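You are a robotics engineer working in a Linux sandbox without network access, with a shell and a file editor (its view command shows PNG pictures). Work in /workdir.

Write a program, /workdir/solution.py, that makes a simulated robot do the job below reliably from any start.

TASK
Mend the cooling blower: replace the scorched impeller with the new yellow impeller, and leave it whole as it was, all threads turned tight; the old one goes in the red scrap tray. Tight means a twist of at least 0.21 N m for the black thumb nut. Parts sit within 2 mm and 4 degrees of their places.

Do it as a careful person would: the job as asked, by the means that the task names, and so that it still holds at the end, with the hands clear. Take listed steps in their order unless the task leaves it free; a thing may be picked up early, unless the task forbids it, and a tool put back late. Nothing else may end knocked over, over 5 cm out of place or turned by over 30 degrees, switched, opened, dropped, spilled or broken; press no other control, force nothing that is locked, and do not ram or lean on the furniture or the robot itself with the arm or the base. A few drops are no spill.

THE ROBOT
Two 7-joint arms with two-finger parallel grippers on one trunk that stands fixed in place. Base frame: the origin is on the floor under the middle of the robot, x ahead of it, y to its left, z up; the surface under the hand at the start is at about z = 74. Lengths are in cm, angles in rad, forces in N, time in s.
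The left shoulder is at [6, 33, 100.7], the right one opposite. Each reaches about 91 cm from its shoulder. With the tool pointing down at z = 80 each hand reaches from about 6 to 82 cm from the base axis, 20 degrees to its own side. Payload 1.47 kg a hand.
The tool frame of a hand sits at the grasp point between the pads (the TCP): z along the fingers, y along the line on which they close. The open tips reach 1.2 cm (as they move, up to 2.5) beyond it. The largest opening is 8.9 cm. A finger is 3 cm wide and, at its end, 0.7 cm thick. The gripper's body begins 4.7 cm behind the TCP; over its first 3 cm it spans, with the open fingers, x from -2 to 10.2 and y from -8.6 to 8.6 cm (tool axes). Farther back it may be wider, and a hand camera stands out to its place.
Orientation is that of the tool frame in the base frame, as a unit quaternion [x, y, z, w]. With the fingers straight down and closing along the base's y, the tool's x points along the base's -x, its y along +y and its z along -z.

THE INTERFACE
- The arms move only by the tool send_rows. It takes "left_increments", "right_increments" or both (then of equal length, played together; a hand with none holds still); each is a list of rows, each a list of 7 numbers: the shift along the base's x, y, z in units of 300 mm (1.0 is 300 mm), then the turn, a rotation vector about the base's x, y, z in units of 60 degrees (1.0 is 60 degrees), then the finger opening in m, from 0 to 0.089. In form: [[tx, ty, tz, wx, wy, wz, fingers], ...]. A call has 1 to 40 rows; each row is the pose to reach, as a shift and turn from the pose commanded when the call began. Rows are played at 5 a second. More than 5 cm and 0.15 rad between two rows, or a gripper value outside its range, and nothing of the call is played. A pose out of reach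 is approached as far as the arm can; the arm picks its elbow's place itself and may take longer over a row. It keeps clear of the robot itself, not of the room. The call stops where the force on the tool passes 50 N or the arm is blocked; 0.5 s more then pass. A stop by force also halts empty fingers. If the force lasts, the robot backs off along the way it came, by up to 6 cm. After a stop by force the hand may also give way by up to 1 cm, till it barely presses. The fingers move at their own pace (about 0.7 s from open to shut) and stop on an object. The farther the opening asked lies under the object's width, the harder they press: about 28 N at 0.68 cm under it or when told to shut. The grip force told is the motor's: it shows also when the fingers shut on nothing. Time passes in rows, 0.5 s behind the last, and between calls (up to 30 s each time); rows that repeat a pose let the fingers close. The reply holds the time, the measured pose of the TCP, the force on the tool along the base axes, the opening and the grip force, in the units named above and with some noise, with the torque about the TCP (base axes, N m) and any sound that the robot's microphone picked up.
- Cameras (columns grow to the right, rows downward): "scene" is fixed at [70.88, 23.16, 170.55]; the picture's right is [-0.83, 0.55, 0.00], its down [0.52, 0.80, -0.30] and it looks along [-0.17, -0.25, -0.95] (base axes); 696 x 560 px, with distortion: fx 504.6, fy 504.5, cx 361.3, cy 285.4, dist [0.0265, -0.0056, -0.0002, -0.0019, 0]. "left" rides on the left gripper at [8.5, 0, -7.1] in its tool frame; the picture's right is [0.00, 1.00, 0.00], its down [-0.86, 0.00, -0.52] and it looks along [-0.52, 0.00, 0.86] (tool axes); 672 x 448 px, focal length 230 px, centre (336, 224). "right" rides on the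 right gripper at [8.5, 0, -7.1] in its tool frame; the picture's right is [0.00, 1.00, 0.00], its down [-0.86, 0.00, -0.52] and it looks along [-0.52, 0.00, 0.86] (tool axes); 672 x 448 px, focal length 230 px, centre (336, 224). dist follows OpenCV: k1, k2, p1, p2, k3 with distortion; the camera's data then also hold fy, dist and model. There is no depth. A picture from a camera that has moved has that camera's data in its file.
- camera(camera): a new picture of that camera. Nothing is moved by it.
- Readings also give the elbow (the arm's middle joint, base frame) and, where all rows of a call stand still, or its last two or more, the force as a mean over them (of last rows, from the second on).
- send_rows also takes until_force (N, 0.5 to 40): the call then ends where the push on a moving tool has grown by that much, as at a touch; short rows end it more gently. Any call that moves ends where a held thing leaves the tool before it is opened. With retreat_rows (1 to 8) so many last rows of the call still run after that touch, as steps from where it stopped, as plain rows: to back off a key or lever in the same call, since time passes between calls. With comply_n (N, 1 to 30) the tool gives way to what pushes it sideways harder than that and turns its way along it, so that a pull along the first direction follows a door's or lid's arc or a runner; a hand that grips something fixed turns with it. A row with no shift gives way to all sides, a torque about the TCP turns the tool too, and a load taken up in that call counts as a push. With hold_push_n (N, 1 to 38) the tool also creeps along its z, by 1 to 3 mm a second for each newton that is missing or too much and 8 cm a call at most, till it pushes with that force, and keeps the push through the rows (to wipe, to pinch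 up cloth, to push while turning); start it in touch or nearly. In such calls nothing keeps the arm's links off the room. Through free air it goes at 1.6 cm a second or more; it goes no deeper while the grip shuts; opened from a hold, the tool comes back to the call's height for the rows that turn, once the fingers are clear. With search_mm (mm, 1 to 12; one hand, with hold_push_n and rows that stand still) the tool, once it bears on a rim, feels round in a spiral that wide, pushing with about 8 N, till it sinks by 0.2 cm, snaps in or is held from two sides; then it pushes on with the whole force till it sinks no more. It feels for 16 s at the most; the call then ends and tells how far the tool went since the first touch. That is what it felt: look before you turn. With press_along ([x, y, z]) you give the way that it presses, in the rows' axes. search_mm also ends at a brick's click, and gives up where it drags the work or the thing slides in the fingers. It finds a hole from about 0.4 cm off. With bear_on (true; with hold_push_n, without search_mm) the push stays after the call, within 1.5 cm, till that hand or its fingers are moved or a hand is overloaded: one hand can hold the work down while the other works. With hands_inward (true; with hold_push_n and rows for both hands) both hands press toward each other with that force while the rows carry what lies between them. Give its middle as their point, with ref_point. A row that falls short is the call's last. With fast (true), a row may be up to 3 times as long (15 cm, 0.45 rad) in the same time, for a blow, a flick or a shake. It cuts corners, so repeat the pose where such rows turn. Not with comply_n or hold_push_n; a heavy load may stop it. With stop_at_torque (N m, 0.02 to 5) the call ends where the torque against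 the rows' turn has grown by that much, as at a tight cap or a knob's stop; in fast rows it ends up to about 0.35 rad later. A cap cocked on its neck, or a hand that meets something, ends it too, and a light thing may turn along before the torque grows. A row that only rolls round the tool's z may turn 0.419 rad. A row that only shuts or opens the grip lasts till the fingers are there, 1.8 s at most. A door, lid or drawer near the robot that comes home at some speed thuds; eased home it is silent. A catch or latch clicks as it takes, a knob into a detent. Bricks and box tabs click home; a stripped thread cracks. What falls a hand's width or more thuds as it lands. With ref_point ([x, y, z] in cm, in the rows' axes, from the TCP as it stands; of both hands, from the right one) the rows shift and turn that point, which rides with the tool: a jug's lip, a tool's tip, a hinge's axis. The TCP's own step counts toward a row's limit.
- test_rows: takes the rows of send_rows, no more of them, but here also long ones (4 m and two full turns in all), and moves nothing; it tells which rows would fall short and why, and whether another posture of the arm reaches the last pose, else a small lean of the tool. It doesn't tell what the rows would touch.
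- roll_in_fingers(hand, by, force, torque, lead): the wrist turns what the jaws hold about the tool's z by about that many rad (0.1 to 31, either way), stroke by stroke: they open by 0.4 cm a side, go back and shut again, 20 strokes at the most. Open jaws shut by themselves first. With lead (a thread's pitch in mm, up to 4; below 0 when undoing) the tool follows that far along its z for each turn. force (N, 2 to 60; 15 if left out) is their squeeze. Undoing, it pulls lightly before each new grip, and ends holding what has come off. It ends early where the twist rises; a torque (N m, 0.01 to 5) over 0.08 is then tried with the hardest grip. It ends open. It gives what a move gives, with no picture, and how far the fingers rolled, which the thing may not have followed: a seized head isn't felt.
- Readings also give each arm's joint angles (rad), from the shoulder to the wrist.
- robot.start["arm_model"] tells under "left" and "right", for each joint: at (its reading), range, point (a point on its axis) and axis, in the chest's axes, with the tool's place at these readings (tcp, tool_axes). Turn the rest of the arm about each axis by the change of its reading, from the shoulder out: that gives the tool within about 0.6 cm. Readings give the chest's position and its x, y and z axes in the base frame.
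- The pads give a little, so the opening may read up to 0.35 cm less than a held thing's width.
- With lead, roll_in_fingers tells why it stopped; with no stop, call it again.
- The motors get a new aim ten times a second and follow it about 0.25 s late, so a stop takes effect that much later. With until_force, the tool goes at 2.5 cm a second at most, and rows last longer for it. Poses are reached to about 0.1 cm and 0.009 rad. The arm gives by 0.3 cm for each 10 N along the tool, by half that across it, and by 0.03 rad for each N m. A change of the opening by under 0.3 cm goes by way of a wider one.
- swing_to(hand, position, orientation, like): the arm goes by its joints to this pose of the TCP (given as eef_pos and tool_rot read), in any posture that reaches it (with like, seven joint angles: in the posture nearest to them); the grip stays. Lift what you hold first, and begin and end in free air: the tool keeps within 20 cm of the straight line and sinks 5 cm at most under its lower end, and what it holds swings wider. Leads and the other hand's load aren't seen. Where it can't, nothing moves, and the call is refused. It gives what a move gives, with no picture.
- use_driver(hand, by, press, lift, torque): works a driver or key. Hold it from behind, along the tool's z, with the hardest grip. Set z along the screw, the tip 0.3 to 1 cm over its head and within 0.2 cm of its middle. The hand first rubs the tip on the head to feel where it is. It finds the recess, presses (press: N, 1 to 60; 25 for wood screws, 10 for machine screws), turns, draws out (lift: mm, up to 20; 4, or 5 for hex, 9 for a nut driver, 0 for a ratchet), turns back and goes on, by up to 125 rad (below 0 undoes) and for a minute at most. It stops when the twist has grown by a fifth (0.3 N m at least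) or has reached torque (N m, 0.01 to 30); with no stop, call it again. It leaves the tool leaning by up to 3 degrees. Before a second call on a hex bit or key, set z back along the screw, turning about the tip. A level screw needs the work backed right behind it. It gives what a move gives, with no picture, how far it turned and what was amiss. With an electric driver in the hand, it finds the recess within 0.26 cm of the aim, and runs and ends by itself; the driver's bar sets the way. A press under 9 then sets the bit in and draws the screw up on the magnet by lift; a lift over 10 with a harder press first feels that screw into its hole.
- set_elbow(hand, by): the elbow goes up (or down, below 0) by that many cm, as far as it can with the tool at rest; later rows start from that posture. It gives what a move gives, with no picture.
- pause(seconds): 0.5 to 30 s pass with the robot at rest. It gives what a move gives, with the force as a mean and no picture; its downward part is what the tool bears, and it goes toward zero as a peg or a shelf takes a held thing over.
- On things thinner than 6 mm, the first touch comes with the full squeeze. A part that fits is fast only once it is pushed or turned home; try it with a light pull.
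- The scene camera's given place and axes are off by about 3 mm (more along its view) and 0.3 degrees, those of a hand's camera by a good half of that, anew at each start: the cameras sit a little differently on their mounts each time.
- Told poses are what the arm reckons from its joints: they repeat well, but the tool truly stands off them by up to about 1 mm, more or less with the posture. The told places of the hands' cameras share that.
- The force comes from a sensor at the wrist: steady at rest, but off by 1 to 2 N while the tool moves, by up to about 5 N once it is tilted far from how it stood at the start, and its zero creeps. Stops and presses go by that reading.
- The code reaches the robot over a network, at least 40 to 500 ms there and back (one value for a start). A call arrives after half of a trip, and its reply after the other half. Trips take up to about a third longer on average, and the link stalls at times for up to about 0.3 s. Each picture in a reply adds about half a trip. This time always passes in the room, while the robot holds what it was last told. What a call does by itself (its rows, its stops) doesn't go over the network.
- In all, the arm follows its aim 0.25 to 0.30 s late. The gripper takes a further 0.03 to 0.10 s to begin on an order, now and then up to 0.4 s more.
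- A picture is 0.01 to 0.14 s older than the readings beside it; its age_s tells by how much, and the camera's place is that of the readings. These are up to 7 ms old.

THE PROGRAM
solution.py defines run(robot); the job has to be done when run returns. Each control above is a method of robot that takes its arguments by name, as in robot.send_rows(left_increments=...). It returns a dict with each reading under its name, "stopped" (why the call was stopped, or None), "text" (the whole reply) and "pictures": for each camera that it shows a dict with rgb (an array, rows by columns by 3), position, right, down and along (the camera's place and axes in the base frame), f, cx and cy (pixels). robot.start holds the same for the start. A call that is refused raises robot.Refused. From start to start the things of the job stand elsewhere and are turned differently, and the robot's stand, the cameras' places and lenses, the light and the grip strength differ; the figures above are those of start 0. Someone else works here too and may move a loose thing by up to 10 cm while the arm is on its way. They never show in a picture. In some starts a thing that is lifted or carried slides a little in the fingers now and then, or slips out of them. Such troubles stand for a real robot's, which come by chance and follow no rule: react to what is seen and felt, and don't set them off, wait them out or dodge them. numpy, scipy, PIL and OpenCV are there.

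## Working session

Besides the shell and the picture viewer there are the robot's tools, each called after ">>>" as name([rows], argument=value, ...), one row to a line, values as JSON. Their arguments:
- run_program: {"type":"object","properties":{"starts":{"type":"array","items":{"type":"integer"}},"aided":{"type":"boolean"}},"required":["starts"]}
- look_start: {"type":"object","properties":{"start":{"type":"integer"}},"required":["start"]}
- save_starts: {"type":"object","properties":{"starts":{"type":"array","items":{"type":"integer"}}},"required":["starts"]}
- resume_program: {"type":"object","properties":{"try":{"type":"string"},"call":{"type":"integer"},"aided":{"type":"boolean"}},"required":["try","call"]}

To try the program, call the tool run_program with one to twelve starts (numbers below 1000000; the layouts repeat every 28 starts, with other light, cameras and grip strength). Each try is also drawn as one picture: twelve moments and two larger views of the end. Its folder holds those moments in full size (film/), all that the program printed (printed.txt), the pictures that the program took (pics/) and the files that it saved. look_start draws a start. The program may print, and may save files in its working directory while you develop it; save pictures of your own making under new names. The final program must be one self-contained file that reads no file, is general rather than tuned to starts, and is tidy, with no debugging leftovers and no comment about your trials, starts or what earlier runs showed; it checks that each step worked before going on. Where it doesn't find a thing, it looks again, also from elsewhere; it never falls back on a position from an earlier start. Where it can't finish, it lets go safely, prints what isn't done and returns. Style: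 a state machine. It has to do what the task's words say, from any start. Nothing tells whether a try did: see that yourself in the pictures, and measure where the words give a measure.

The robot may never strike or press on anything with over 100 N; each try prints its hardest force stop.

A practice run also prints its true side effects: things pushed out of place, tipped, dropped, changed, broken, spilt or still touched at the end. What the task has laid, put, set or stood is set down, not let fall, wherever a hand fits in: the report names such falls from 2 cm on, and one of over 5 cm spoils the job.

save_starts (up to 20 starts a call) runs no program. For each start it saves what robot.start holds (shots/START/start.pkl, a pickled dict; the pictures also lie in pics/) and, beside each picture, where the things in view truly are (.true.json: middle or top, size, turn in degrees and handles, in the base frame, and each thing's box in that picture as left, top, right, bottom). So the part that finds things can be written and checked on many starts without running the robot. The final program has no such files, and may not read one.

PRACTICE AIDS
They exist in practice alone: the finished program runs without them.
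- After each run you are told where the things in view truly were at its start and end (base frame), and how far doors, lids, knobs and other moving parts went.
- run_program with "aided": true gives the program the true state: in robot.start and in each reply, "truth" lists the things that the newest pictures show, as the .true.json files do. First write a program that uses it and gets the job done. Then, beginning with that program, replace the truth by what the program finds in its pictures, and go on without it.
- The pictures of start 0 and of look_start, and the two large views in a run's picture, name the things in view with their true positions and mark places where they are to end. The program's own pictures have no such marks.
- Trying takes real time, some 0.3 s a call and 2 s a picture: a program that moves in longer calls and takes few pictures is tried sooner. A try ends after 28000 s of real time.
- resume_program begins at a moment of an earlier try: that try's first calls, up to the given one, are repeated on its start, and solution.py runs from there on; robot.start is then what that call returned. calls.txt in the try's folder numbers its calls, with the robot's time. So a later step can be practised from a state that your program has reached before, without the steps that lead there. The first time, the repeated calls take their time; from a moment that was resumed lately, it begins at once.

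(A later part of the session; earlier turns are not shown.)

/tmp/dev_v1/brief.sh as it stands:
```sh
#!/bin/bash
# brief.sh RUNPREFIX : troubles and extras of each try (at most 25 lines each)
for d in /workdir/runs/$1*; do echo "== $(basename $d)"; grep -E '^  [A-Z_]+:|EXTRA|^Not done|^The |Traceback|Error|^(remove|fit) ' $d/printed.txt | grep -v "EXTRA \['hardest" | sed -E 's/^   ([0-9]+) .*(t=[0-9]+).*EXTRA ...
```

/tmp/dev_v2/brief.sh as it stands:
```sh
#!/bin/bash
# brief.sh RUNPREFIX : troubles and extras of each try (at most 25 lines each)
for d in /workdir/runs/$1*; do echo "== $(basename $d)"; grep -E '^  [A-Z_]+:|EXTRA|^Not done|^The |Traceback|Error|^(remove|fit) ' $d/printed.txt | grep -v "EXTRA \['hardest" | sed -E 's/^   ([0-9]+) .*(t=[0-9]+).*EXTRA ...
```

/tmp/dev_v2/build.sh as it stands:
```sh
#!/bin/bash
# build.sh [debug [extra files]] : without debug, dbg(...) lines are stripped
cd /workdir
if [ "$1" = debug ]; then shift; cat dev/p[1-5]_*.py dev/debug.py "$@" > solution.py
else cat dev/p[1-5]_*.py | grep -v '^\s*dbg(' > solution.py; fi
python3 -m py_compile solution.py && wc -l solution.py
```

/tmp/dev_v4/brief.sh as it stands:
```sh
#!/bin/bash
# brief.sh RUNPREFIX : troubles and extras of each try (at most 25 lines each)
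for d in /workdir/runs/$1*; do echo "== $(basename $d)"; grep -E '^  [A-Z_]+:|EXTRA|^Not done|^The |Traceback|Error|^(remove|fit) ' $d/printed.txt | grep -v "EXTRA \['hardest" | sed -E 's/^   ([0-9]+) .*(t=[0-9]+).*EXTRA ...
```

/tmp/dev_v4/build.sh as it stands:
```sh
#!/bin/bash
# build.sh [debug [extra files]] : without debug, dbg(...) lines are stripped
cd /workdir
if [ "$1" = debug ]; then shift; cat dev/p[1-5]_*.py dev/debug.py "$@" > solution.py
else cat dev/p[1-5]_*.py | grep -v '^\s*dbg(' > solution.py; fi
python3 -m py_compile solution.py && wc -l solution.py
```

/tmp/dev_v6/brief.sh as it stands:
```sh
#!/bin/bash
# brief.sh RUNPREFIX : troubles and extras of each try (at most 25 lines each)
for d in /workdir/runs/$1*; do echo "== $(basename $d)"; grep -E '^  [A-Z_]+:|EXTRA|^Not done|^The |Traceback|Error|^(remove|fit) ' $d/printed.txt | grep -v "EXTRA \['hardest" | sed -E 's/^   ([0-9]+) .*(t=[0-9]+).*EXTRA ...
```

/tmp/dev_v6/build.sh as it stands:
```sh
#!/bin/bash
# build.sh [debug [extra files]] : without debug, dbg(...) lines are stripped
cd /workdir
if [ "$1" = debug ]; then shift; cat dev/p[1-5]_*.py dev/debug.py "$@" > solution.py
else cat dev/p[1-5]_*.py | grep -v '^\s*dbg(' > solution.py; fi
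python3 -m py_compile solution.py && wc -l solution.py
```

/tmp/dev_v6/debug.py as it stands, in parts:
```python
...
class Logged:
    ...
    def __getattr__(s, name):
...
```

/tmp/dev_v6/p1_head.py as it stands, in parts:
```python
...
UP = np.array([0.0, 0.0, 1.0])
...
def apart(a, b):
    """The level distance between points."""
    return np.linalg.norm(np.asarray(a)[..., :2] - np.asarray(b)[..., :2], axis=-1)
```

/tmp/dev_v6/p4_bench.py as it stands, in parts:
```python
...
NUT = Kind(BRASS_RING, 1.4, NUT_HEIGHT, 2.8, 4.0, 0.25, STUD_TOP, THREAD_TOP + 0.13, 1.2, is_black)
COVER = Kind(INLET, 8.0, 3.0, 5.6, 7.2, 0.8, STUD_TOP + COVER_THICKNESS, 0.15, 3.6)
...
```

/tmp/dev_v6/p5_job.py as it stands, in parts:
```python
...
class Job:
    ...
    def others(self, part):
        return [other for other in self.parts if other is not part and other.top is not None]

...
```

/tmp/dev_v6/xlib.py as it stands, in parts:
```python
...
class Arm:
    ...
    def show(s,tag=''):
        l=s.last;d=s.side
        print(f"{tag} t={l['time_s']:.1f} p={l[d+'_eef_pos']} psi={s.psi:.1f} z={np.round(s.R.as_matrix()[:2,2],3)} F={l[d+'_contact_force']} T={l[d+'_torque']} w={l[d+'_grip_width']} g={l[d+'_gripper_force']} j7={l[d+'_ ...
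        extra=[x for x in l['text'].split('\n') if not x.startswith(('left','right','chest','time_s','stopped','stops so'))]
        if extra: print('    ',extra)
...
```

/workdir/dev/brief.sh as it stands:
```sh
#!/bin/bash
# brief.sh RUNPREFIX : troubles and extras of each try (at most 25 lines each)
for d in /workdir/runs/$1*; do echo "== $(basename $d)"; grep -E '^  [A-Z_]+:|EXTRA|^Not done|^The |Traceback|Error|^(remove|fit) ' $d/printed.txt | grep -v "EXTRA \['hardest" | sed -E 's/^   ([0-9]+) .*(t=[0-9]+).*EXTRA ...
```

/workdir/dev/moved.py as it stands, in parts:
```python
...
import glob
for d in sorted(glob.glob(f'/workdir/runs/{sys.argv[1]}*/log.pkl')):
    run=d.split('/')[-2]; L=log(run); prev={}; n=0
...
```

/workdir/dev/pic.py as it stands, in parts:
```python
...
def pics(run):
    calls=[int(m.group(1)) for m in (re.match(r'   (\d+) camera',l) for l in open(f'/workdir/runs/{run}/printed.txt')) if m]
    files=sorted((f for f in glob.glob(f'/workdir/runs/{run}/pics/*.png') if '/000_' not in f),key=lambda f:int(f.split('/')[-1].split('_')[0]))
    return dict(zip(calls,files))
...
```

```bash
cd /workdir && cat > dev/x_slip.py <<'E'

# practice harness: opens the grip at a random row of a carry
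P_SLIP={'nut':0.45,'cover':0.6,'impeller':0.8}
class Slipper(Logged):
    left=None
    def send_rows(s,**k):
        send=Logged.__getattr__(s,'send_rows'); j=s.job
        key=[a for a in k if 'increments' in a][0]; rows=k[key]
        if s.left is None or not j.hold or j.hold.arm.side not in key or 'hold_push_n' in k or rows[-1][6]>0: return send(**k)
        if len(rows)<s.left:
            s.left=max(s.left-len(rows)-3,1); return send(**k)
        k[key]=rows[:s.left]; s.left=None; l=send(**k)
        if l['stopped']: return l
        side=key.split('_')[0]
        send(**{key:[[0]*6+[min(l[side+'_grip_width']/100+.008,.089)]]}); l=send(**{key:[[0]*7]})
        T=[t for t in Logged.__getattr__(s,'camera')(camera='scene')['truth'] if j.part.name.split()[-1] in t['name'] and (j.part.kind in (NUT,COVER) or j.part.name in t['name'])]
        T=[t for t in T if j.part.kind is not NUT or all(apart(t['centre'],p.top)>.3 for p in j.others(j.part) if p.kind is NUT)]
        print('DROP',j.action,j.part.name,'call',s.n,'from',(np.array(l[side+'_eef_pos'])-j.blower).round(1).tolist(),'to',[((np.array(t['centre'])-j.blower).round(1).tolist(),t['tilt']) for t in T])
        return l
class SlipJob(Job):
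    def take(s,hold):
        super().take(hold); s.robot.left=None
        if (s.action,s.part) not in s.done:
            s.done.add((s.action,s.part))
            if s.rng.random()<P_SLIP[s.part.name.split()[-1]]: s.robot.left=int(s.rng.integers(1,36))
def run(robot):
    r=Slipper(robot); j=r.job=SlipJob(r); j.done=set()
    j.rng=np.random.default_rng(int(np.asarray(robot.start['pictures']['right']['rgb']).sum()))
    j.run(); print(" "*4200)
E
sed -i "s/grep -E '^  \[A-Z_\]+:|/grep -E '^DROP|^  [A-Z_]+:|/" dev/brief.sh; grep -c DROP dev/brief.sh; dev/build.sh debug dev/x_slip.py
```

```text
1
1624 solution.py
```

>>> run_program(starts=[151,100,101,102,103,104,105,106,109,111,114,115], aided=true)

```text
start 151: the program ran to its end; ended at 1138 s after 770 calls; force stops 0; side effects: none; picture: runs/021_start151/film.png
truly, at the start (base frame, cm): yellow impeller middle [51.8, -0.6, 75.6], turned 107.0 degrees; blower cover middle [56.5, -13.1, 82.9], turned 180.0 degrees; black thumb nut middle [56.5, -13.0, 82.9], turned 180.0 degrees; black thumb nut middle [63.3, -13.0, 82.5], turned 180.0 degrees; black thumb nut middle [49.7, -13.0, 82.5], turned 180.0 degrees; scorched impeller middle [56.5, -13.0, 80.6], turned 180.0 degrees; scrap tray top [38.8, -11.5, 74.4], turned 180.0 degrees; red scrap tray middle [38.8, -11.5, 75.8], turned 180.0 degrees; leaflet middle [58.4, -46.5, 87.3], turned 180.0 degrees
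truly, at the end (base frame, cm): yellow impeller middle [56.5, -13.0, 80.6], turned 94.0 degrees; blower cover middle [65.3, -26.7, 75.5], turned -178.0 degrees; black thumb nut middle [68.6, -2.5, 74.7], turned -93.0 degrees; black thumb nut middle [73.3, -18.8, 74.7], turned -30.0 degrees; black thumb nut middle [43.7, -28.3, 74.7], turned -22.0 degrees; scorched impeller middle [39.0, -11.3, 76.0], turned -169.0 degrees; scrap tray top [38.8, -11.5, 74.4], turned 180.0 degrees; red scrap tray middle [38.8, -11.5, 75.8], turned 180.0 degrees; leaflet middle [58.4, -46.5, 87.3], turned 180.0 degrees

start 100: the program ran to its end; ended at 1137 s after 708 calls; force stops 0; side effects: none; picture: runs/021_start100/film.png
truly, at the start (base frame, cm): yellow impeller middle [76.6, -7.6, 75.6], turned 138.0 degrees; blower cover middle [61.5, -8.1, 82.9], turned 180.0 degrees; black thumb nut middle [61.5, -8.0, 82.9], turned 180.0 degrees; black thumb nut middle [68.3, -8.0, 82.5], turned 180.0 degrees; black thumb nut middle [54.7, -8.0, 82.5], turned 180.0 degrees; scorched impeller middle [61.5, -8.0, 80.6], turned 180.0 degrees; scrap tray top [43.8, -6.5, 74.4], turned 180.0 degrees; leaflet middle [60.4, -33.7, 87.3], turned 170.0 degrees; red scrap tray middle [43.8, -6.5, 75.8], turned 180.0 degrees
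truly, at the end (base frame, cm): yellow impeller middle [61.5, -8.0, 80.6], turned 143.0 degrees; blower cover middle [57.7, 2.2, 76.0], turned 169.0 degrees; black thumb nut middle [61.5, -8.0, 82.9], turned 51.0 degrees; black thumb nut middle [73.4, -18.4, 74.7], turned -65.0 degrees; black thumb nut middle [43.9, 5.7, 74.7], turned -40.0 degrees; scorched impeller middle [43.8, -6.3, 76.0], turned -167.0 degrees; scrap tray top [43.8, -6.5, 74.4], turned 180.0 degrees; leaflet middle [60.4, -33.7, 87.3], turned 170.0 degrees; red scrap tray middle [43.8, -6.5, 75.8], turned 180.0 degrees

start 101: the program ran to its end; ended at 1172 s after 880 calls; force stops 0; side effects: none; picture: runs/021_start101/film.png
truly, at the start (base frame, cm): yellow impeller middle [70.1, 3.4, 75.6], turned 19.0 degrees; blower cover middle [56.5, -3.0, 82.9], turned 180.0 degrees; black thumb nut middle [56.5, -3.0, 82.9], turned -180.0 degrees; black thumb nut middle [63.3, -3.0, 82.5], turned -180.0 degrees; black thumb nut middle [49.7, -3.0, 82.5], turned -180.0 degrees; scorched impeller middle [56.5, -3.0, 80.6], turned -180.0 degrees; scrap tray top [38.8, -1.5, 74.4], turned 180.0 degrees; leaflet middle [55.6, -31.1, 87.3], turned 177.0 degrees; red scrap tray middle [38.8, -1.5, 75.8], turned 180.0 degrees
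truly, at the end (base frame, cm): yellow impeller middle [56.5, -3.0, 80.6], turned 3.0 degrees; blower cover middle [71.7, -14.3, 75.5], turned 180.0 degrees; black thumb nut middle [42.8, -14.1, 74.7], turned -25.0 degrees; black thumb nut middle [58.7, 12.4, 74.7], turned -26.0 degrees; black thumb nut middle [47.8, 9.9, 74.7], turned -34.0 degrees; scorched impeller middle [38.9, -1.1, 76.0], turned -169.0 degrees; scrap tray top [38.8, -1.5, 74.4], turned 180.0 degrees; leaflet middle [55.6, -31.1, 87.3], turned 177.0 degrees; red scrap tray middle [38.8, -1.5, 75.8], turned 180.0 degrees

start 102: the program ran to its end; ended at 1229 s after 883 calls; force stops 4, the hardest at 71 N; side effects: blower nut1 on the floor; picture: runs/021_start102/film.png
truly, at the start (base frame, cm): yellow impeller middle [77.0, -0.7, 75.6], turned -5.0 degrees; blower cover middle [61.5, -8.1, 82.9], turned 180.0 degrees; black thumb nut middle [61.5, -8.0, 82.9], turned 180.0 degrees; black thumb nut middle [68.3, -8.0, 82.5], turned 180.0 degrees; black thumb nut middle [54.7, -8.0, 82.5], turned 180.0 degrees; scorched impeller middle [61.5, -8.0, 80.6], turned 180.0 degrees; scrap tray top [43.8, -6.5, 74.4], turned 180.0 degrees; leaflet middle [63.6, -35.0, 87.3], turned -167.0 degrees; red scrap tray middle [43.8, -6.5, 75.8], turned 180.0 degrees
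truly, at the end (base frame, cm): yellow impeller middle [61.5, -8.0, 80.6], turned -8.0 degrees; blower cover middle [61.5, -8.0, 82.9], turned 180.0 degrees; black thumb nut middle [61.5, -8.0, 82.9], turned -95.0 degrees; black thumb nut middle [140.4, 48.4, 1.4], turned 2.0 degrees; black thumb nut middle [46.4, -19.2, 74.7], turned -28.0 degrees; scorched impeller middle [43.8, -6.4, 76.0], turned -171.0 degrees; scrap tray top [43.8, -6.5, 74.4], turned 180.0 degrees; leaflet middle [56.5, -23.9, 82.2], turned -157.0 degrees; red scrap tray middle [43.8, -6.5, 75.8], turned 180.0 degrees

start 103: the program ran to its end; ended at 1348 s after 919 calls; force stops 3, the hardest at 50 N; side effects: none; picture: runs/021_start103/film.png
truly, at the start (base frame, cm): yellow impeller middle [74.2, 2.9, 75.6], turned 18.0 degrees; blower cover middle [61.5, -3.0, 82.9], turned 180.0 degrees; black thumb nut middle [61.5, -3.0, 82.9], turned -180.0 degrees; black thumb nut middle [68.3, -3.0, 82.5], turned -180.0 degrees; black thumb nut middle [54.7, -3.0, 82.5], turned -180.0 degrees; scorched impeller middle [61.5, -3.0, 80.6], turned -180.0 degrees; scrap tray top [43.8, -1.5, 74.4], turned 180.0 degrees; leaflet middle [56.1, -28.7, 87.3], turned 177.0 degrees; red scrap tray middle [43.8, -1.5, 75.8], turned 180.0 degrees
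truly, at the end (base frame, cm): yellow impeller middle [61.5, -3.0, 80.6], turned 16.0 degrees; blower cover middle [56.7, 11.3, 75.5], turned 180.0 degrees; black thumb nut middle [66.3, -15.0, 74.7], turned -163.0 degrees; black thumb nut middle [72.7, -13.4, 74.7], turned -80.0 degrees; black thumb nut middle [48.7, -14.3, 74.7], turned -31.0 degrees; scorched impeller middle [42.6, 11.0, 77.4], turned -129.0 degrees; scrap tray top [43.8, -1.5, 74.4], turned 180.0 degrees; leaflet middle [56.1, -28.7, 87.3], turned 177.0 degrees; red scrap tray middle [43.8, -1.5, 75.8], turned 180.0 degrees

start 104: the program ran to its end; ended at 1136 s after 732 calls; force stops 0; side effects: worn impeller was dropped, not set down; picture: runs/021_start104/film.png
truly, at the start (base frame, cm): yellow impeller middle [70.2, 1.9, 75.6], turned 60.0 degrees; blower cover middle [61.5, -8.1, 82.9], turned 180.0 degrees; black thumb nut middle [61.5, -8.0, 82.9], turned 180.0 degrees; black thumb nut middle [68.3, -8.0, 82.5], turned 180.0 degrees; black thumb nut middle [54.7, -8.0, 82.5], turned 180.0 degrees; scorched impeller middle [61.5, -8.0, 80.6], turned 180.0 degrees; scrap tray top [43.8, -6.5, 74.4], turned 180.0 degrees; leaflet middle [55.1, -36.3, 87.3], turned 176.0 degrees; red scrap tray middle [43.8, -6.5, 75.8], turned 180.0 degrees
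truly, at the end (base frame, cm): yellow impeller middle [61.5, -8.0, 80.6], turned 111.0 degrees; blower cover middle [61.5, -8.0, 82.9], turned 180.0 degrees; black thumb nut middle [61.5, -8.0, 82.9], turned -2.0 degrees; black thumb nut middle [68.3, -8.0, 82.5], turned 28.0 degrees; black thumb nut middle [54.7, -8.0, 82.5], turned -30.0 degrees; scorched impeller middle [44.1, -6.2, 76.0], turned -173.0 degrees; scrap tray top [43.8, -6.5, 74.4], turned -180.0 degrees; leaflet middle [55.1, -36.3, 87.3], turned 176.0 degrees; red scrap tray middle [43.8, -6.5, 75.8], turned -180.0 degrees

start 105: the program ran to its end; ended at 914 s after 613 calls; force stops 0; side effects: none; picture: runs/021_start105/film.png
truly, at the start (base frame, cm): yellow impeller middle [73.9, -0.6, 75.6], turned -145.0 degrees; blower cover middle [66.5, -13.1, 82.9], turned 180.0 degrees; black thumb nut middle [66.5, -13.0, 82.9], turned 180.0 degrees; black thumb nut middle [73.3, -13.0, 82.5], turned 180.0 degrees; black thumb nut middle [59.7, -13.0, 82.5], turned 180.0 degrees; scorched impeller middle [66.5, -13.0, 80.6], turned 180.0 degrees; scrap tray top [48.8, -11.5, 74.4], turned 180.0 degrees; red scrap tray middle [48.8, -11.5, 75.8], turned 180.0 degrees
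truly, at the end (base frame, cm): yellow impeller middle [74.2, 0.8, 75.6], turned 107.0 degrees; blower cover middle [52.9, -27.4, 75.5], turned 180.0 degrees; black thumb nut middle [65.7, 2.2, 74.7], turned -32.0 degrees; black thumb nut middle [74.6, -24.2, 74.7], turned -98.0 degrees; black thumb nut middle [57.7, -0.2, 74.7], turned -26.0 degrees; scorched impeller middle [49.1, -11.3, 76.0], turned -161.0 degrees; scrap tray top [48.8, -11.5, 74.4], turned 180.0 degrees; red scrap tray middle [48.8, -11.5, 75.8], turned 180.0 degrees; leaflet middle [71.6, -41.4, 87.3], turned -162.0 degrees

start 106: the program ran to its end; ended at 422 s after 237 calls; force stops 11, the hardest at 72 N; side effects: blower nut1 on the floor; picture: runs/021_start106/film.png
truly, at the start (base frame, cm): yellow impeller middle [83.4, -8.1, 75.6], turned 20.0 degrees; blower cover middle [61.5, -3.0, 82.9], turned 180.0 degrees; black thumb nut middle [61.5, -3.0, 82.9], turned -180.0 degrees; black thumb nut middle [68.3, -3.0, 82.5], turned -180.0 degrees; black thumb nut middle [54.7, -3.0, 82.5], turned -180.0 degrees; scorched impeller middle [61.5, -3.0, 80.6], turned -180.0 degrees; scrap tray top [43.8, -1.5, 74.4], turned 180.0 degrees; red scrap tray middle [43.8, -1.5, 75.8], turned 180.0 degrees; leaflet middle [56.4, -34.7, 87.3], turned -179.0 degrees
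truly, at the end (base frame, cm): yellow impeller middle [83.4, -8.1, 75.6], turned 20.0 degrees; blower cover middle [61.5, -3.1, 82.9], turned -180.0 degrees; black thumb nut middle [61.5, -3.0, 82.9], turned -180.0 degrees; black thumb nut middle [59.4, 73.4, 0.7], turned -93.0 degrees; black thumb nut middle [46.2, -14.9, 74.7], turned -36.0 degrees; scorched impeller middle [61.5, -3.0, 80.6], turned -180.0 degrees; scrap tray top [43.8, -1.5, 74.4], turned 180.0 degrees; leaflet middle [60.2, -26.8, 87.3], turned -152.0 degrees; red scrap tray middle [43.8, -1.5, 75.8], turned 180.0 degrees

start 109: the program ran to its end; ended at 759 s after 413 calls; force stops 0; side effects: none; picture: runs/021_start109/film.png
truly, at the start (base frame, cm): yellow impeller middle [83.9, -0.4, 75.6], turned -1.0 degrees; blower cover middle [61.5, -8.1, 82.9], turned 180.0 degrees; black thumb nut middle [61.5, -8.0, 82.9], turned 180.0 degrees; black thumb nut middle [68.3, -8.0, 82.5], turned 180.0 degrees; black thumb nut middle [54.7, -8.0, 82.5], turned 180.0 degrees; scorched impeller middle [61.5, -8.0, 80.6], turned 180.0 degrees; scrap tray top [43.8, -6.5, 74.4], turned 180.0 degrees; red scrap tray middle [43.8, -6.5, 75.8], turned 180.0 degrees; leaflet middle [63.5, -33.1, 87.3], turned -175.0 degrees
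truly, at the end (base frame, cm): yellow impeller middle [83.9, -0.4, 75.6], turned -1.0 degrees; blower cover middle [57.1, 3.4, 75.5], turned -120.0 degrees; black thumb nut middle [61.5, -8.0, 82.9], turned 180.0 degrees; black thumb nut middle [73.6, -17.7, 74.7], turned -78.0 degrees; black thumb nut middle [48.1, -19.2, 74.7], turned -72.0 degrees; scorched impeller middle [61.5, -8.0, 80.6], turned 180.0 degrees; scrap tray top [43.8, -6.5, 74.4], turned -180.0 degrees; leaflet middle [63.5, -33.1, 87.3], turned -175.0 degrees; red scrap tray middle [43.8, -6.5, 75.8], turned -180.0 degrees

start 111: the program ran to its end; ended at 1722 s after 890 calls; force stops 0; side effects: none; picture: runs/021_start111/film.png
truly, at the start (base frame, cm): yellow impeller middle [63.1, 9.1, 75.6], turned -124.0 degrees; blower cover middle [66.5, -3.0, 82.9], turned 180.0 degrees; black thumb nut middle [66.5, -3.0, 82.9], turned -180.0 degrees; black thumb nut middle [73.3, -3.0, 82.5], turned -180.0 degrees; black thumb nut middle [59.7, -3.0, 82.5], turned -180.0 degrees; scorched impeller middle [66.5, -3.0, 80.6], turned -180.0 degrees; scrap tray top [48.8, -1.5, 74.4], turned 180.0 degrees; leaflet middle [65.5, -30.0, 87.3], turned 174.0 degrees; red scrap tray middle [48.8, -1.5, 75.8], turned 180.0 degrees
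truly, at the end (base frame, cm): yellow impeller middle [66.5, -3.0, 80.6], turned -134.0 degrees; blower cover middle [51.2, 12.2, 75.5], turned 176.0 degrees; black thumb nut middle [71.4, -15.8, 74.7], turned -129.0 degrees; black thumb nut middle [77.7, -14.1, 74.7], turned -115.0 degrees; black thumb nut middle [53.8, -14.2, 74.7], turned -32.0 degrees; scorched impeller middle [48.8, -1.3, 76.0], turned -172.0 degrees; scrap tray top [48.8, -1.5, 74.4], turned 180.0 degrees; leaflet middle [65.2, -31.1, 87.3], turned 175.0 degrees; red scrap tray middle [48.8, -1.5, 75.8], turned 180.0 degrees

start 114: the program ran to its end; ended at 1034 s after 786 calls; force stops 0; side effects: none; picture: runs/021_start114/film.png
truly, at the start (base frame, cm): yellow impeller middle [79.1, -10.9, 75.6], turned -137.0 degrees; blower cover middle [66.5, -13.1, 82.9], turned 180.0 degrees; black thumb nut middle [66.5, -13.0, 82.9], turned 180.0 degrees; black thumb nut middle [73.3, -13.0, 82.5], turned 180.0 degrees; black thumb nut middle [59.7, -13.0, 82.5], turned 180.0 degrees; scorched impeller middle [66.5, -13.0, 80.6], turned 180.0 degrees; scrap tray top [48.8, -11.5, 74.4], turned 180.0 degrees; red scrap tray middle [48.8, -11.5, 75.8], turned 180.0 degrees; leaflet middle [63.2, -39.6, 87.3], turned -168.0 degrees
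truly, at the end (base frame, cm): yellow impeller middle [66.5, -13.0, 80.6], turned -135.0 degrees; blower cover middle [61.7, 1.4, 75.5], turned 180.0 degrees; black thumb nut middle [48.8, 0.7, 74.7], turned -36.0 degrees; black thumb nut middle [56.2, -26.6, 74.7], turned -49.0 degrees; black thumb nut middle [49.8, -24.3, 74.7], turned -28.0 degrees; scorched impeller middle [48.9, -11.4, 76.0], turned -168.0 degrees; scrap tray top [48.8, -11.5, 74.4], turned 180.0 degrees; red scrap tray middle [48.8, -11.5, 75.8], turned 180.0 degrees; leaflet middle [63.2, -39.6, 87.3], turned -168.0 degrees

start 115: the program ran to its end; ended at 1423 s after 921 calls; force stops 0; side effects: none; picture: runs/021_start115/film.png
truly, at the start (base frame, cm): yellow impeller middle [74.0, -6.3, 75.6], turned 34.0 degrees; blower cover middle [61.5, -3.1, 82.9], turned 180.0 degrees; black thumb nut middle [61.5, -3.0, 82.9], turned 180.0 degrees; black thumb nut middle [68.3, -3.0, 82.5], turned 180.0 degrees; black thumb nut middle [54.7, -3.0, 82.5], turned 180.0 degrees; scorched impeller middle [61.5, -3.0, 80.6], turned 180.0 degrees; scrap tray top [43.8, -1.5, 74.4], turned 180.0 degrees; red scrap tray middle [43.8, -1.5, 75.8], turned 180.0 degrees; leaflet middle [63.2, -33.8, 87.3], turned -170.0 degrees
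truly, at the end (base frame, cm): yellow impeller middle [61.5, -3.0, 80.6], turned 38.0 degrees; blower cover middle [47.9, -17.5, 75.5], turned 180.0 degrees; black thumb nut middle [59.1, 12.2, 74.7], turned -25.0 degrees; black thumb nut middle [71.9, -14.1, 74.7], turned -85.0 degrees; black thumb nut middle [52.8, 9.8, 74.7], turned -167.0 degrees; scorched impeller middle [44.3, -1.0, 76.0], turned -172.0 degrees; scrap tray top [43.8, -1.5, 74.4], turned 180.0 degrees; leaflet middle [63.2, -33.8, 87.3], turned -170.0 degrees; red scrap tray middle [43.8, -1.5, 75.8], turned 180.0 degrees
```

```bash
cd /workdir; dev/brief.sh 021 13 | grep -v "heard: thud\|it slipped out\|^ \[" | cut -c1-135
```

```text
== 021_start100
DROP remove near cover nut call 88 from [-17.6, 13.6, 14.3] to [([-17.5, 13.6, 0.6], 0)]
DROP remove shaft nut call 267 from [0.2, -0.6, 13.7] to [([1.7, -0.2, 8.2], 58), ([36.1, -5.0, 2.5], 0)]
  LOCATE: the shaft nut had fallen over
DROP remove scorched impeller call 368 from [-17.7, 1.7, 10.6] to [([-17.6, 1.8, 1.9], 0)]
== 021_start101
DROP remove near cover nut call 88 from [-6.8, -0.0, 13.3] to [([-6.8, -0.0, 9.3], 0), ([36.0, -5.0, 2.6], 0)]
DROP remove cover call 206 from [15.2, -11.2, 13.3] to [([15.3, -11.0, 1.5], 0)]
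DROP remove scorched impeller call 315 from [-17.7, 1.6, 15.0] to [([-16.8, 0.6, 2.0], 0)]
DROP fit yellow impeller call 359 from [-0.1, -0.1, 16.0] to [([0.0, -0.0, 6.6], 0)]
== 021_start102
DROP remove far cover nut call 165 from [12.0, -9.6, 13.8] to [([11.9, -9.5, 0.7], 0), ([36.0, -4.9, 2.6], 0)]
DROP remove cover call 210 from [-4.0, 11.9, 16.2] to [([-4.0, 12.1, 1.5], 0)]
DROP remove shaft nut call 297 from [-0.0, 0.0, 13.6] to [([-0.0, 0.1, 9.7], 0), ([36.0, -4.9, 2.6], 0)]
DROP remove scorched impeller call 364 from [-17.6, 1.6, 13.6] to [([-17.7, 1.6, 2.0], 0)]
== 021_start103
DROP remove cover call 177 from [-4.8, 14.4, 13.8] to [([-4.8, 14.6, 1.5], 0)]
DROP remove shaft nut call 268 from [2.0, -4.9, 13.7] to [([2.8, -12.1, 0.7], 0), ([36.0, -4.9, 2.6], 0)]
  LOCATE: stopped in row 1 (right hand): the held thing left the tool; the commanded pose is now the measured one
DROP remove scorched impeller call 327 from [-2.9, 0.3, 16.0] to [([-3.2, 0.4, 8.1], 110)]
  LOCATE: stopped in row 1 (right hand): the force on the tool passed its limit at 50 N (the readings are from after the stop); the com
  LOCATE: stopped in row 1 (right hand): the held thing left the tool; the commanded pose is now the measured one
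== 021_start104
DROP remove far cover nut call 162 from [12.0, -10.4, 13.4] to [([12.0, -10.4, 0.6], 0), ([36.0, -5.0, 2.5], 0)]
DROP remove scorched impeller call 288 from [-17.7, 1.6, 16.0] to [([-17.8, 1.6, 1.9], 0)]
DROP fit yellow impeller call 329 from [8.5, 9.9, 16.3] to [([8.7, 9.9, 1.9], 7)]
      5   LOCATE: the fingers met something over the yellow impeller
== 021_start105
DROP remove far cover nut call 154 from [8.0, -11.3, 12.5] to [([7.9, -11.2, 0.7], 0), ([36.0, -5.0, 2.6], 0)]
DROP remove cover call 198 from [-13.6, -14.4, 9.5] to [([-13.6, -14.4, 1.5], 0)]
DROP remove shaft nut call 284 from [-0.1, 0.0, 13.6] to [([-0.0, 0.0, 9.7], 0), ([36.0, -5.0, 2.6], 0)]
DROP remove scorched impeller call 321 from [-3.0, 0.2, 15.9] to [([-3.2, 2.4, 9.0], 0)]
== 021_start106
DROP remove near cover nut call 88 from [-15.2, -12.0, 12.9] to [([-15.2, -12.0, 0.7], 0)]
DROP remove far cover nut call 174 from [-2.1, 7.3, 14.4] to [([-2.0, 76.4, -73.3], 180), ([36.1, -5.0, 2.6], 0)]
      2   LOCATE: no hand gets at the far cover nut
  LOCATE: stopped in row 17 (right hand): the force on the tool passed its limit at 50 N (the readings are from after the stop); the co
  LOCATE: stopped in row 11 (right hand): the force on the tool passed its limit at 57 N (the readings are from after the stop); the co
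  LOCATE: stopped in row 5 (right hand): the force on the tool passed its limit at 60 N (the readings are from after the stop); the com
== 021_start109
DROP remove near cover nut call 87 from [-6.9, 0.0, 14.3] to [([-6.8, 0.0, 9.3], 0), ([36.0, -5.0, 2.6], 0)]
DROP remove cover call 194 from [-0.8, 2.4, 16.3] to [([-4.4, 11.4, 1.5], 180)]
     13   LOCATE: the fingers met something over the cover
Not done: remove the cover, remove the shaft nut, remove the scorched impeller, fit the yellow impeller, fit the shaft nut, fit the cov
== 021_start111
DROP remove far cover nut call 220 from [11.2, -11.2, 7.1] to [([11.1, -11.0, 0.7], 0), ([35.9, -4.8, 2.6], 0)]
  LOCATE: the far cover nut is no longer where it was seen
  252 t=575 ['the right forearm leant on something, up to 16 N']
  253 t=579 ['the right forearm leant on something, up to 34 N']
  254 t=581 ['the right forearm leant on something, up to 34 N']
  SET_ASIDE: the far cover nut found no footing
DROP remove scorched impeller call 371 from [-17.6, 1.7, 9.0] to [([-17.6, 1.8, 2.0], 0)]
DROP fit yellow impeller call 419 from [-0.3, -0.0, 14.7] to [([-0.1, 0.2, 6.6], 0)]
== 021_start114
DROP remove near cover nut call 94 from [-16.8, -11.2, 7.6] to [([-16.9, -11.0, 0.7], 0)]
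DROP remove scorched impeller call 300 from [-17.6, 1.7, 14.0] to [([-16.5, 2.7, 2.0], 0)]
DROP fit yellow impeller call 351 from [0.1, -0.1, 15.5] to [([-0.1, 0.1, 6.6], 0)]
      5   LOCATE: the yellow impeller is not to be seen
  LOCATE: the yellow impeller is no longer where it was seen
      7   LOCATE: the yellow impeller is not to be seen
Not done: fit the yellow impeller, fit the shaft nut, fit the cover, fit the far cover nut, fit the near cover nut
== 021_start115
DROP remove near cover nut call 91 from [-8.8, 12.8, 7.4] to [([-6.1, 15.9, 0.7], 180)]
      2   LOCATE: the near cover nut had fallen over
DROP remove far cover nut call 228 from [10.4, -11.2, 13.9] to [([10.5, -11.1, 0.7], 0), ([36.0, -5.0, 2.6], 0)]
DROP remove cover call 267 from [-13.6, -14.4, 9.9] to [([-13.5, -14.2, 1.5], 0)]
DROP remove shaft nut call 355 from [-2.5, 15.2, 10.7] to [([-2.4, 15.2, 0.7], 0), ([36.0, -5.0, 2.6], 0)]
== 021_start151
DROP remove cover call 180 from [8.8, -13.6, 7.7] to [([8.9, -13.6, 1.5], 0)]
DROP remove shaft nut call 268 from [4.0, 3.5, 13.6] to [([8.8, 8.8, 0.7], 0), ([36.1, -5.0, 2.6], 0)]
DROP remove scorched impeller call 314 from [-17.6, 1.7, 9.3] to [([-17.5, 1.8, 2.0], 0)]
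DROP fit yellow impeller call 365 from [0.0, 0.0, 15.8] to [([0.1, 0.0, 6.6], 0)]
```

```bash
cd /workdir && cat > dev/drops.py <<'E'
import sys,glob,re,itertools
# drops.py RUNPREFIX [all]: each forced drop that caused further troubles, with those troubles
n=clean=0
for d in sorted(glob.glob(f'/workdir/runs/{sys.argv[1]}*')):
    blocks=[]
    for l in open(d+'/printed.txt'):
        l=l.rstrip()
        if re.match('(remove|fit) ',l): blocks.append([l,None,[]])
        elif l.startswith('DROP'): blocks[-1][1]=re.sub(r', \(\[3[56]\.\d, -[45]\.\d, 2\.\d\], 0\)','',l[l.index('call'):])
        elif blocks and re.match(r'  [A-Z_]+:|Not done|Traceback|\w*Error',l) and 'it slipped out' not in l: blocks[-1][2].append(re.sub(r'stopped in row \d+ |the (near |far |shaft |cover |yellow |scorched )+(nut|impeller)?','',l.strip())[:62] if not l.startswith('Not') else 'GAVE UP')
        elif blocks and 'leant' in l: blocks[-1][2].append('LEANT')
    for step,drop,tr in blocks:
        n+=bool(drop); clean+=bool(drop) and not tr
        if tr or (drop and len(sys.argv)>2): print(d.split('start')[1],step,drop or '','\n     ',' | '.join(f'{len(list(g))}x {k}' for k,g in itertools.groupby(tr))[:420],'GAVE UP' if 'GAVE UP' in tr else '')
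print(n,'drops,',clean,'without further trouble')
E
python3 dev/drops.py 021
```

```text
100 remove the shaft nut call 267 from [0.2, -0.6, 13.7] to [([1.7, -0.2, 8.2], 58)] 
      1x LOCATE:  had fallen over 
100 fit the cover call 539 from [-3.2, 9.6, 16.3] to [([-3.7, 10.2, 1.9], 5)] 
      13x LOCATE: is no longer where it was seen | 1x GAVE UP GAVE UP
101 fit the yellow impeller call 359 from [-0.1, -0.1, 16.0] to [([0.0, -0.0, 6.6], 0)] 
      1x LOCATE:  is no longer where it was seen | 1x LIFT_OFF:  does not sit home | 11x LOCATE:  is not to be seen | 1x GAVE UP GAVE UP
102 fit the far cover nut call 592 from [6.8, 0.0, 13.3] to [([8.2, 41.0, -71.4], 36)] 
      8x LOCATE:  is not to be seen | 4x LOCATE: (right hand): the force on the tool passed its limit a | 1x LOCATE:  is not to be seen | 1x GAVE UP GAVE UP
103 remove the shaft nut call 268 from [2.0, -4.9, 13.7] to [([2.8, -12.1, 0.7], 0)] 
      1x LOCATE: (right hand): the held thing left the tool; the comman 
103 remove the scorched impeller call 327 from [-2.9, 0.3, 16.0] to [([-3.2, 0.4, 8.1], 110)] 
      1x LOCATE: (right hand): the force on the tool passed its limit a | 1x LOCATE: (right hand): the held thing left the tool; the comman | 2x LOCATE:  sticks | 1x LOCATE:  is no longer where it was seen | 1x LOCATE: (right hand): the force on the tool passed its limit a | 1x SET_ASIDE: (right hand): the force on the tool passed its limi 
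103 fit the yellow impeller call 462 from [0.0, 0.0, 16.3] to [([0.0, 0.1, 6.6], 0)] 
      13x LOCATE:  is not to be seen | 1x GAVE UP GAVE UP
104 fit the yellow impeller call 329 from [8.5, 9.9, 16.3] to [([8.7, 9.9, 1.9], 7)] 
      5x LOCATE: the fingers met something over  
105 remove the scorched impeller call 321 from [-3.0, 0.2, 15.9] to [([-3.2, 2.4, 9.0], 0)] 
      1x LOCATE: the hand met something on its way down 
105 fit the yellow impeller call 380 from [1.6, 2.5, 16.2] to [([7.7, 13.0, 1.8], 154)] 
      13x LOCATE: the fingers met something over  | 1x GAVE UP GAVE UP
106 remove the far cover nut call 174 from [-2.1, 7.3, 14.4] to [([-2.0, 76.4, -73.3], 180)] 
      2x LOCATE: no hand gets at  | 11x LOCATE: (right hand): the force on the tool passed its limit a | 1x GAVE UP GAVE UP
109 remove the cover call 194 from [-0.8, 2.4, 16.3] to [([-4.4, 11.4, 1.5], 180)] 
      13x LOCATE: the fingers met something over the cover | 1x GAVE UP GAVE UP
111 remove the far cover nut call 220 from [11.2, -11.2, 7.1] to [([11.1, -11.0, 0.7], 0)] 
      1x LOCATE:  is no longer where it was seen | 3x LEANT | 1x SET_ASIDE:  found no footing 
111 fit the yellow impeller call 419 from [-0.3, -0.0, 14.7] to [([-0.1, 0.2, 6.6], 0)] 
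      13x LOCATE:  is not to be seen | 1x GAVE UP GAVE UP
114 fit the yellow impeller call 351 from [0.1, -0.1, 15.5] to [([-0.1, 0.1, 6.6], 0)] 
      5x LOCATE:  is not to be seen | 1x LOCATE:  is no longer where it was seen | 7x LOCATE:  is not to be seen | 1x GAVE UP GAVE UP
115 remove the near cover nut call 91 from [-8.8, 12.8, 7.4] to [([-6.1, 15.9, 0.7], 180)] 
      2x LOCATE:  had fallen over 
115 fit the yellow impeller call 458 from [-0.1, -0.0, 14.6] to [([-0.0, 0.0, 6.6], 0)] 
      13x LOCATE:  is not to be seen | 1x GAVE UP GAVE UP
151 fit the yellow impeller call 365 from [0.0, 0.0, 15.8] to [([0.1, 0.0, 6.6], 0)] 
      13x LOCATE:  is not to be seen | 1x GAVE UP GAVE UP
49 drops, 31 without further trouble
```

```bash
cd /workdir && cat > dev/show.sh <<'E'
#!/bin/bash
# show.sh RUN FROM TO : compact log between two calls
awk -v a=$2 -v b=$3 '/^   [0-9]+ /{n=$1} n>=a&&n<=b&&NF' /workdir/runs/$1/printed.txt | sed -E 's/ T=\[[^]]*\]//; s/ j3=[-0-9.]+//; s/stopped in row [0-9]+ \((right|left) hand\): //; s/ t=[0-9]+//; s/array//g' | cut -c1-${4:-150}
E
chmod +x dev/show.sh; n=$(grep -m1 "passed its limit" runs/021_start106/printed.txt | awk '{print $1}'); dev/show.sh 021_start106 176 $((n+3)) | grep -v "camera\|set_elbow" | tail -32; n=$(grep -m1 "passed its limit" runs/021_start102/printed.txt | awk '{print $1}');echo; dev/show.sh 021_start102 $((n-5)) $((n+2)); echo; dev/show.sh 021_start111 224 256 | grep -v "camera\|set_elbow"
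```

```text
   194 r 12 p=[85.05, -17.8, 88.1] h=11.0 F=[0.4, -0.4, 0.0] w=8.88 g=0.3   
      truth leaflet (113.5, -33.4, 87.3) 180.0 0
   196 r 2 p=[83.48, -14.85, 88.21] h=12.9 F=[0.3, -0.1, 0.3] w=8.88 g=0.1   
   198 r 2 p=[84.95, -11.4, 88.3] h=15.5 F=[0.5, -0.2, 0.4] w=8.88 g=0.1   
   200 r 5 p=[87.15, -23.42, 88.01] h=6.8 F=[0.1, 0.0, 0.3] w=8.88 g=0.1   
   # ranged far cover nut None None
   # upset (([ 97.87 , -13.999,  74.01 ]), 90.0)
  LOCATE: no hand gets at the far cover nut
   202 r 3 p=[86.38, -16.54, 88.36] h=11.3 F=[0.6, -0.2, 0.6] w=8.88 g=0.0   
   204 r 2 p=[83.65, -14.83, 88.19] h=13.0 F=[0.5, 0.0, 0.6] w=8.88 g=0.1   
   206 r 2 p=[85.09, -10.33, 88.13] h=16.5 F=[0.4, -0.3, 0.1] w=8.88 g=0.1   
   208 r 5 p=[87.54, -22.35, 88.27] h=7.3 F=[0.3, 0.1, 0.8] w=8.88 g=0.1   
   # ranged far cover nut None None
   # upset (([ 97.82 , -13.999,  74.01 ]), 90.0)
  LOCATE: no hand gets at the far cover nut
   210 r 3 p=[86.25, -16.4, 88.19] h=11.6 F=[0.5, -0.1, 0.3] w=8.88 g=0.0   
   212 r 2 p=[83.7, -14.92, 88.31] h=12.8 F=[0.2, -0.2, -0.2] w=8.88 g=0.1   
   214 r 2 p=[84.98, -10.41, 88.05] h=16.3 F=[0.2, 0.1, 0.4] w=8.88 g=0.0   
   216 r 5 p=[87.56, -22.27, 88.26] h=7.8 F=[0.7, 0.3, 0.3] w=8.88 g=0.0   
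   # ranged far cover nut None None
   218 r 5 p=[76.55, -26.86, 92.35] h=4.7 F=[0.0, -0.4, 0.7] w=8.88 g=0.0   
   # upset None
   220 r 11 p=[63.28, -4.04, 107.27] h=26.9 F=[0.2, -0.4, 0.4] w=8.88 g=0.0   
   222 r 8 p=[42.36, 0.3, 107.24] h=42.2 F=[0.3, -0.1, 0.6] w=8.88 g=0.1   
   225 r 17 p=[67.51, -41.57, 104.42] h=-7.9 F=[0.0, 0.3, 0.7] w=8.88 g=0.1  STOP the force on the tool passed its limit at 50 N (the readings are fro
  LOCATE: the force on the tool passed its limit at 50 N (the readings are from after the stop); the commanded pose is now the measured one
   226 r 12 p=[82.56, -24.49, 97.3] h=6.6 F=[0.1, -0.5, 0.7] w=8.88 g=0.0  STOP the force on the tool passed its limit at 57 N (the readings are from 
  LOCATE: the force on the tool passed its limit at 57 N (the readings are from after the stop); the commanded pose is now the measured one
   227 r 5 p=[85.62, -22.86, 97.56] h=9.3 F=[0.5, -0.9, 0.9] w=8.88 g=0.1  STOP the force on the tool passed its limit at 60 N (the readings are from 
  LOCATE: the force on the tool passed its limit at 60 N (the readings are from after the stop); the commanded pose is now the measured one
   228 r 4 p=[86.85, -20.82, 97.41] h=10.4 F=[0.5, 0.5, 0.8] w=8.88 g=0.0  STOP the force on the tool passed its limit at 64 N (the readings are from 
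  LOCATE: the force on the tool passed its limit at 64 N (the readings are from after the stop); the commanded pose is now the measured one

   842 camera right
   843 r 3 p=[70.0, -31.28, 103.3] h=1.4 F=[0.3, -0.9, -0.3] w=8.89 g=0.0   
   844 camera right
   845 r 5 p=[69.07, -43.89, 104.32] h=-9.9 F=[0.0, -0.4, -0.2] w=8.89 g=0.0   
   846 camera right
   # ranged far cover nut None None
   # upset None
   847 r 13 p=[62.75, -27.46, 99.84] h=8.0 F=[0.5, -1.8, 3.6] w=8.93 g=0.6  STOP the force on the tool passed its limit at 50 N (the readings are from
  LOCATE: the force on the tool passed its limit at 50 N (the readings are from after the stop); the commanded pose is now the measured one
   848 r 7 p=[62.7, -23.69, 100.36] h=10.2 F=[-0.9, -1.5, 3.8] w=8.93 g=0.3  STOP the force on the tool passed its limit at 50 N (the readings are fro
  LOCATE: the force on the tool passed its limit at 50 N (the readings are from after the stop); the commanded pose is now the measured one
   849 r 6 p=[62.54, -20.03, 100.14] h=12.0 F=[0.4, -0.6, 0.1] w=8.89 g=0.2  STOP the force on the tool passed its limit at 50 N (the readings are fro
  LOCATE: the force on the tool passed its limit at 50 N (the readings are from after the stop); the commanded pose is now the measured one

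   224 r 3 p=[69.66, -9.91, 89.2] h=19.8 F=[0.6, -0.2, 0.0] w=8.87 g=0.0   
   # ranged far cover nut (([ 77.787, -14.367,  73.98 ]), 0.0) [ 77.829 -14.369  73.932]
   226 r 4 p=[77.83, -14.3, 88.22] h=14.7 F=[0.3, 0.3, 0.3] w=4.0 g=0.1   
   227 r 15 p=[77.8, -14.4, 81.05] h=14.7 F=[0.4, 0.2, 0.3] w=4.0 g=0.1 {'until_force': 8.0}  
      truth black thumb nut (87.2, -12.6, 74.7) -120.0 0
   # pick right 12.0 14.549 True [ 77.787 -14.367  75.48 ] None 0.0 110.284
  LOCATE: the far cover nut is no longer where it was seen
   229 r 5 p=[77.77, -14.38, 88.11] h=14.7 F=[0.4, 0.2, -0.2] w=4.0 g=0.1   
   230 r 8 p=[68.28, -4.01, 107.23] h=24.9 F=[0.5, 0.1, -0.2] w=4.0 g=0.0   
   232 r 8 p=[47.3, 0.44, 107.19] h=39.0 F=[0.6, -0.1, -0.1] w=8.87 g=0.0   
   235 r 12 p=[71.22, -15.95, 89.47] h=14.7 F=[0.1, 0.6, 0.6] w=8.87 g=0.0   
   237 r 4 p=[81.64, -14.27, 88.46] h=13.7 F=[0.3, 0.2, 0.1] w=8.87 g=0.2   
   239 r 3 p=[80.97, -7.49, 88.21] h=18.8 F=[0.4, 0.3, 0.2] w=8.87 g=0.0   
   # ranged far cover nut (([ 87.287, -12.767,  73.98 ]), 0.0) [ 87.319 -12.789  73.96 ]
   241 r 3 p=[86.45, -12.94, 88.29] h=14.4 F=[0.6, 0.7, 0.8] w=4.0 g=0.0   
   242 r 15 p=[86.49, -13.04, 80.99] h=14.5 F=[0.5, 0.7, 0.8] w=4.0 g=0.2 {'until_force': 8.0}  
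   # pick right 42.0 13.976 False [ 87.287 -12.767  75.48 ] [ 87.315 -12.824  75.48 ] 0.0 105.948
   244 r 13 p=[86.53, -13.02, 77.11] h=14.5 F=[0.7, 0.7, 1.0] w=4.0 g=0.0 {'until_force': 4.0}  
   245 r 1 p=[86.52, -13.03, 77.09] h=14.5 F=[0.7, 0.6, 0.9] w=2.81 g=28.0   
      truth black thumb nut (87.2, -12.6, 74.8) -120.0 0
   # held [-0.031  0.029 -0.029]
   247 r 1 p=[86.52, -13.02, 77.09] h=14.5 F=[0.5, 0.4, 0.8] w=2.81 g=27.5   
   248 r 4 p=[86.5, -13.04, 78.1] h=14.4 F=[0.5, 0.4, 0.7] w=2.81 g=28.5 {'until_force': 15.0}  
   249 r 8 p=[86.43, -12.99, 88.64] h=14.4 F=[0.4, 0.6, 0.3] w=2.81 g=27.6   
   250 r 4 p=[77.04, -14.61, 88.76] h=14.2 F=[0.7, 0.6, 0.7] w=2.81 g=28.5   
   251 r 14 p=[76.95, -14.5, 82.06] h=14.2 F=[0.6, 0.5, 0.7] w=2.81 g=28.3 {'until_force': 8.0}  
   252 r 16 p=[77.22, -13.91, 78.85] h=14.7 F=[0.6, 0.6, 0.7] w=2.81 g=27.8 {'until_force': 6.0}  EXTRA ['the right forearm leant on something, up to 
   253 r 13 p=[77.52, -13.12, 78.12] h=15.1 F=[0.6, 0.4, 0.9] w=2.81 g=28.4 {'until_force': 3.0}  EXTRA ['the right forearm leant on something, up to 
   254 r 8 p=[77.0, -14.54, 86.82] h=14.3 F=[0.7, 0.4, 0.3] w=2.81 g=27.2   EXTRA ['the right forearm leant on something, up to 34 N']
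   255 r 2 p=[77.04, -14.55, 88.72] h=14.3 F=[0.7, 0.5, 0.7] w=2.81 g=27.8   
   256 r 8 p=[68.34, -4.02, 107.28] h=25.2 F=[0.6, -0.1, -0.1] w=2.81 g=27.7   
```

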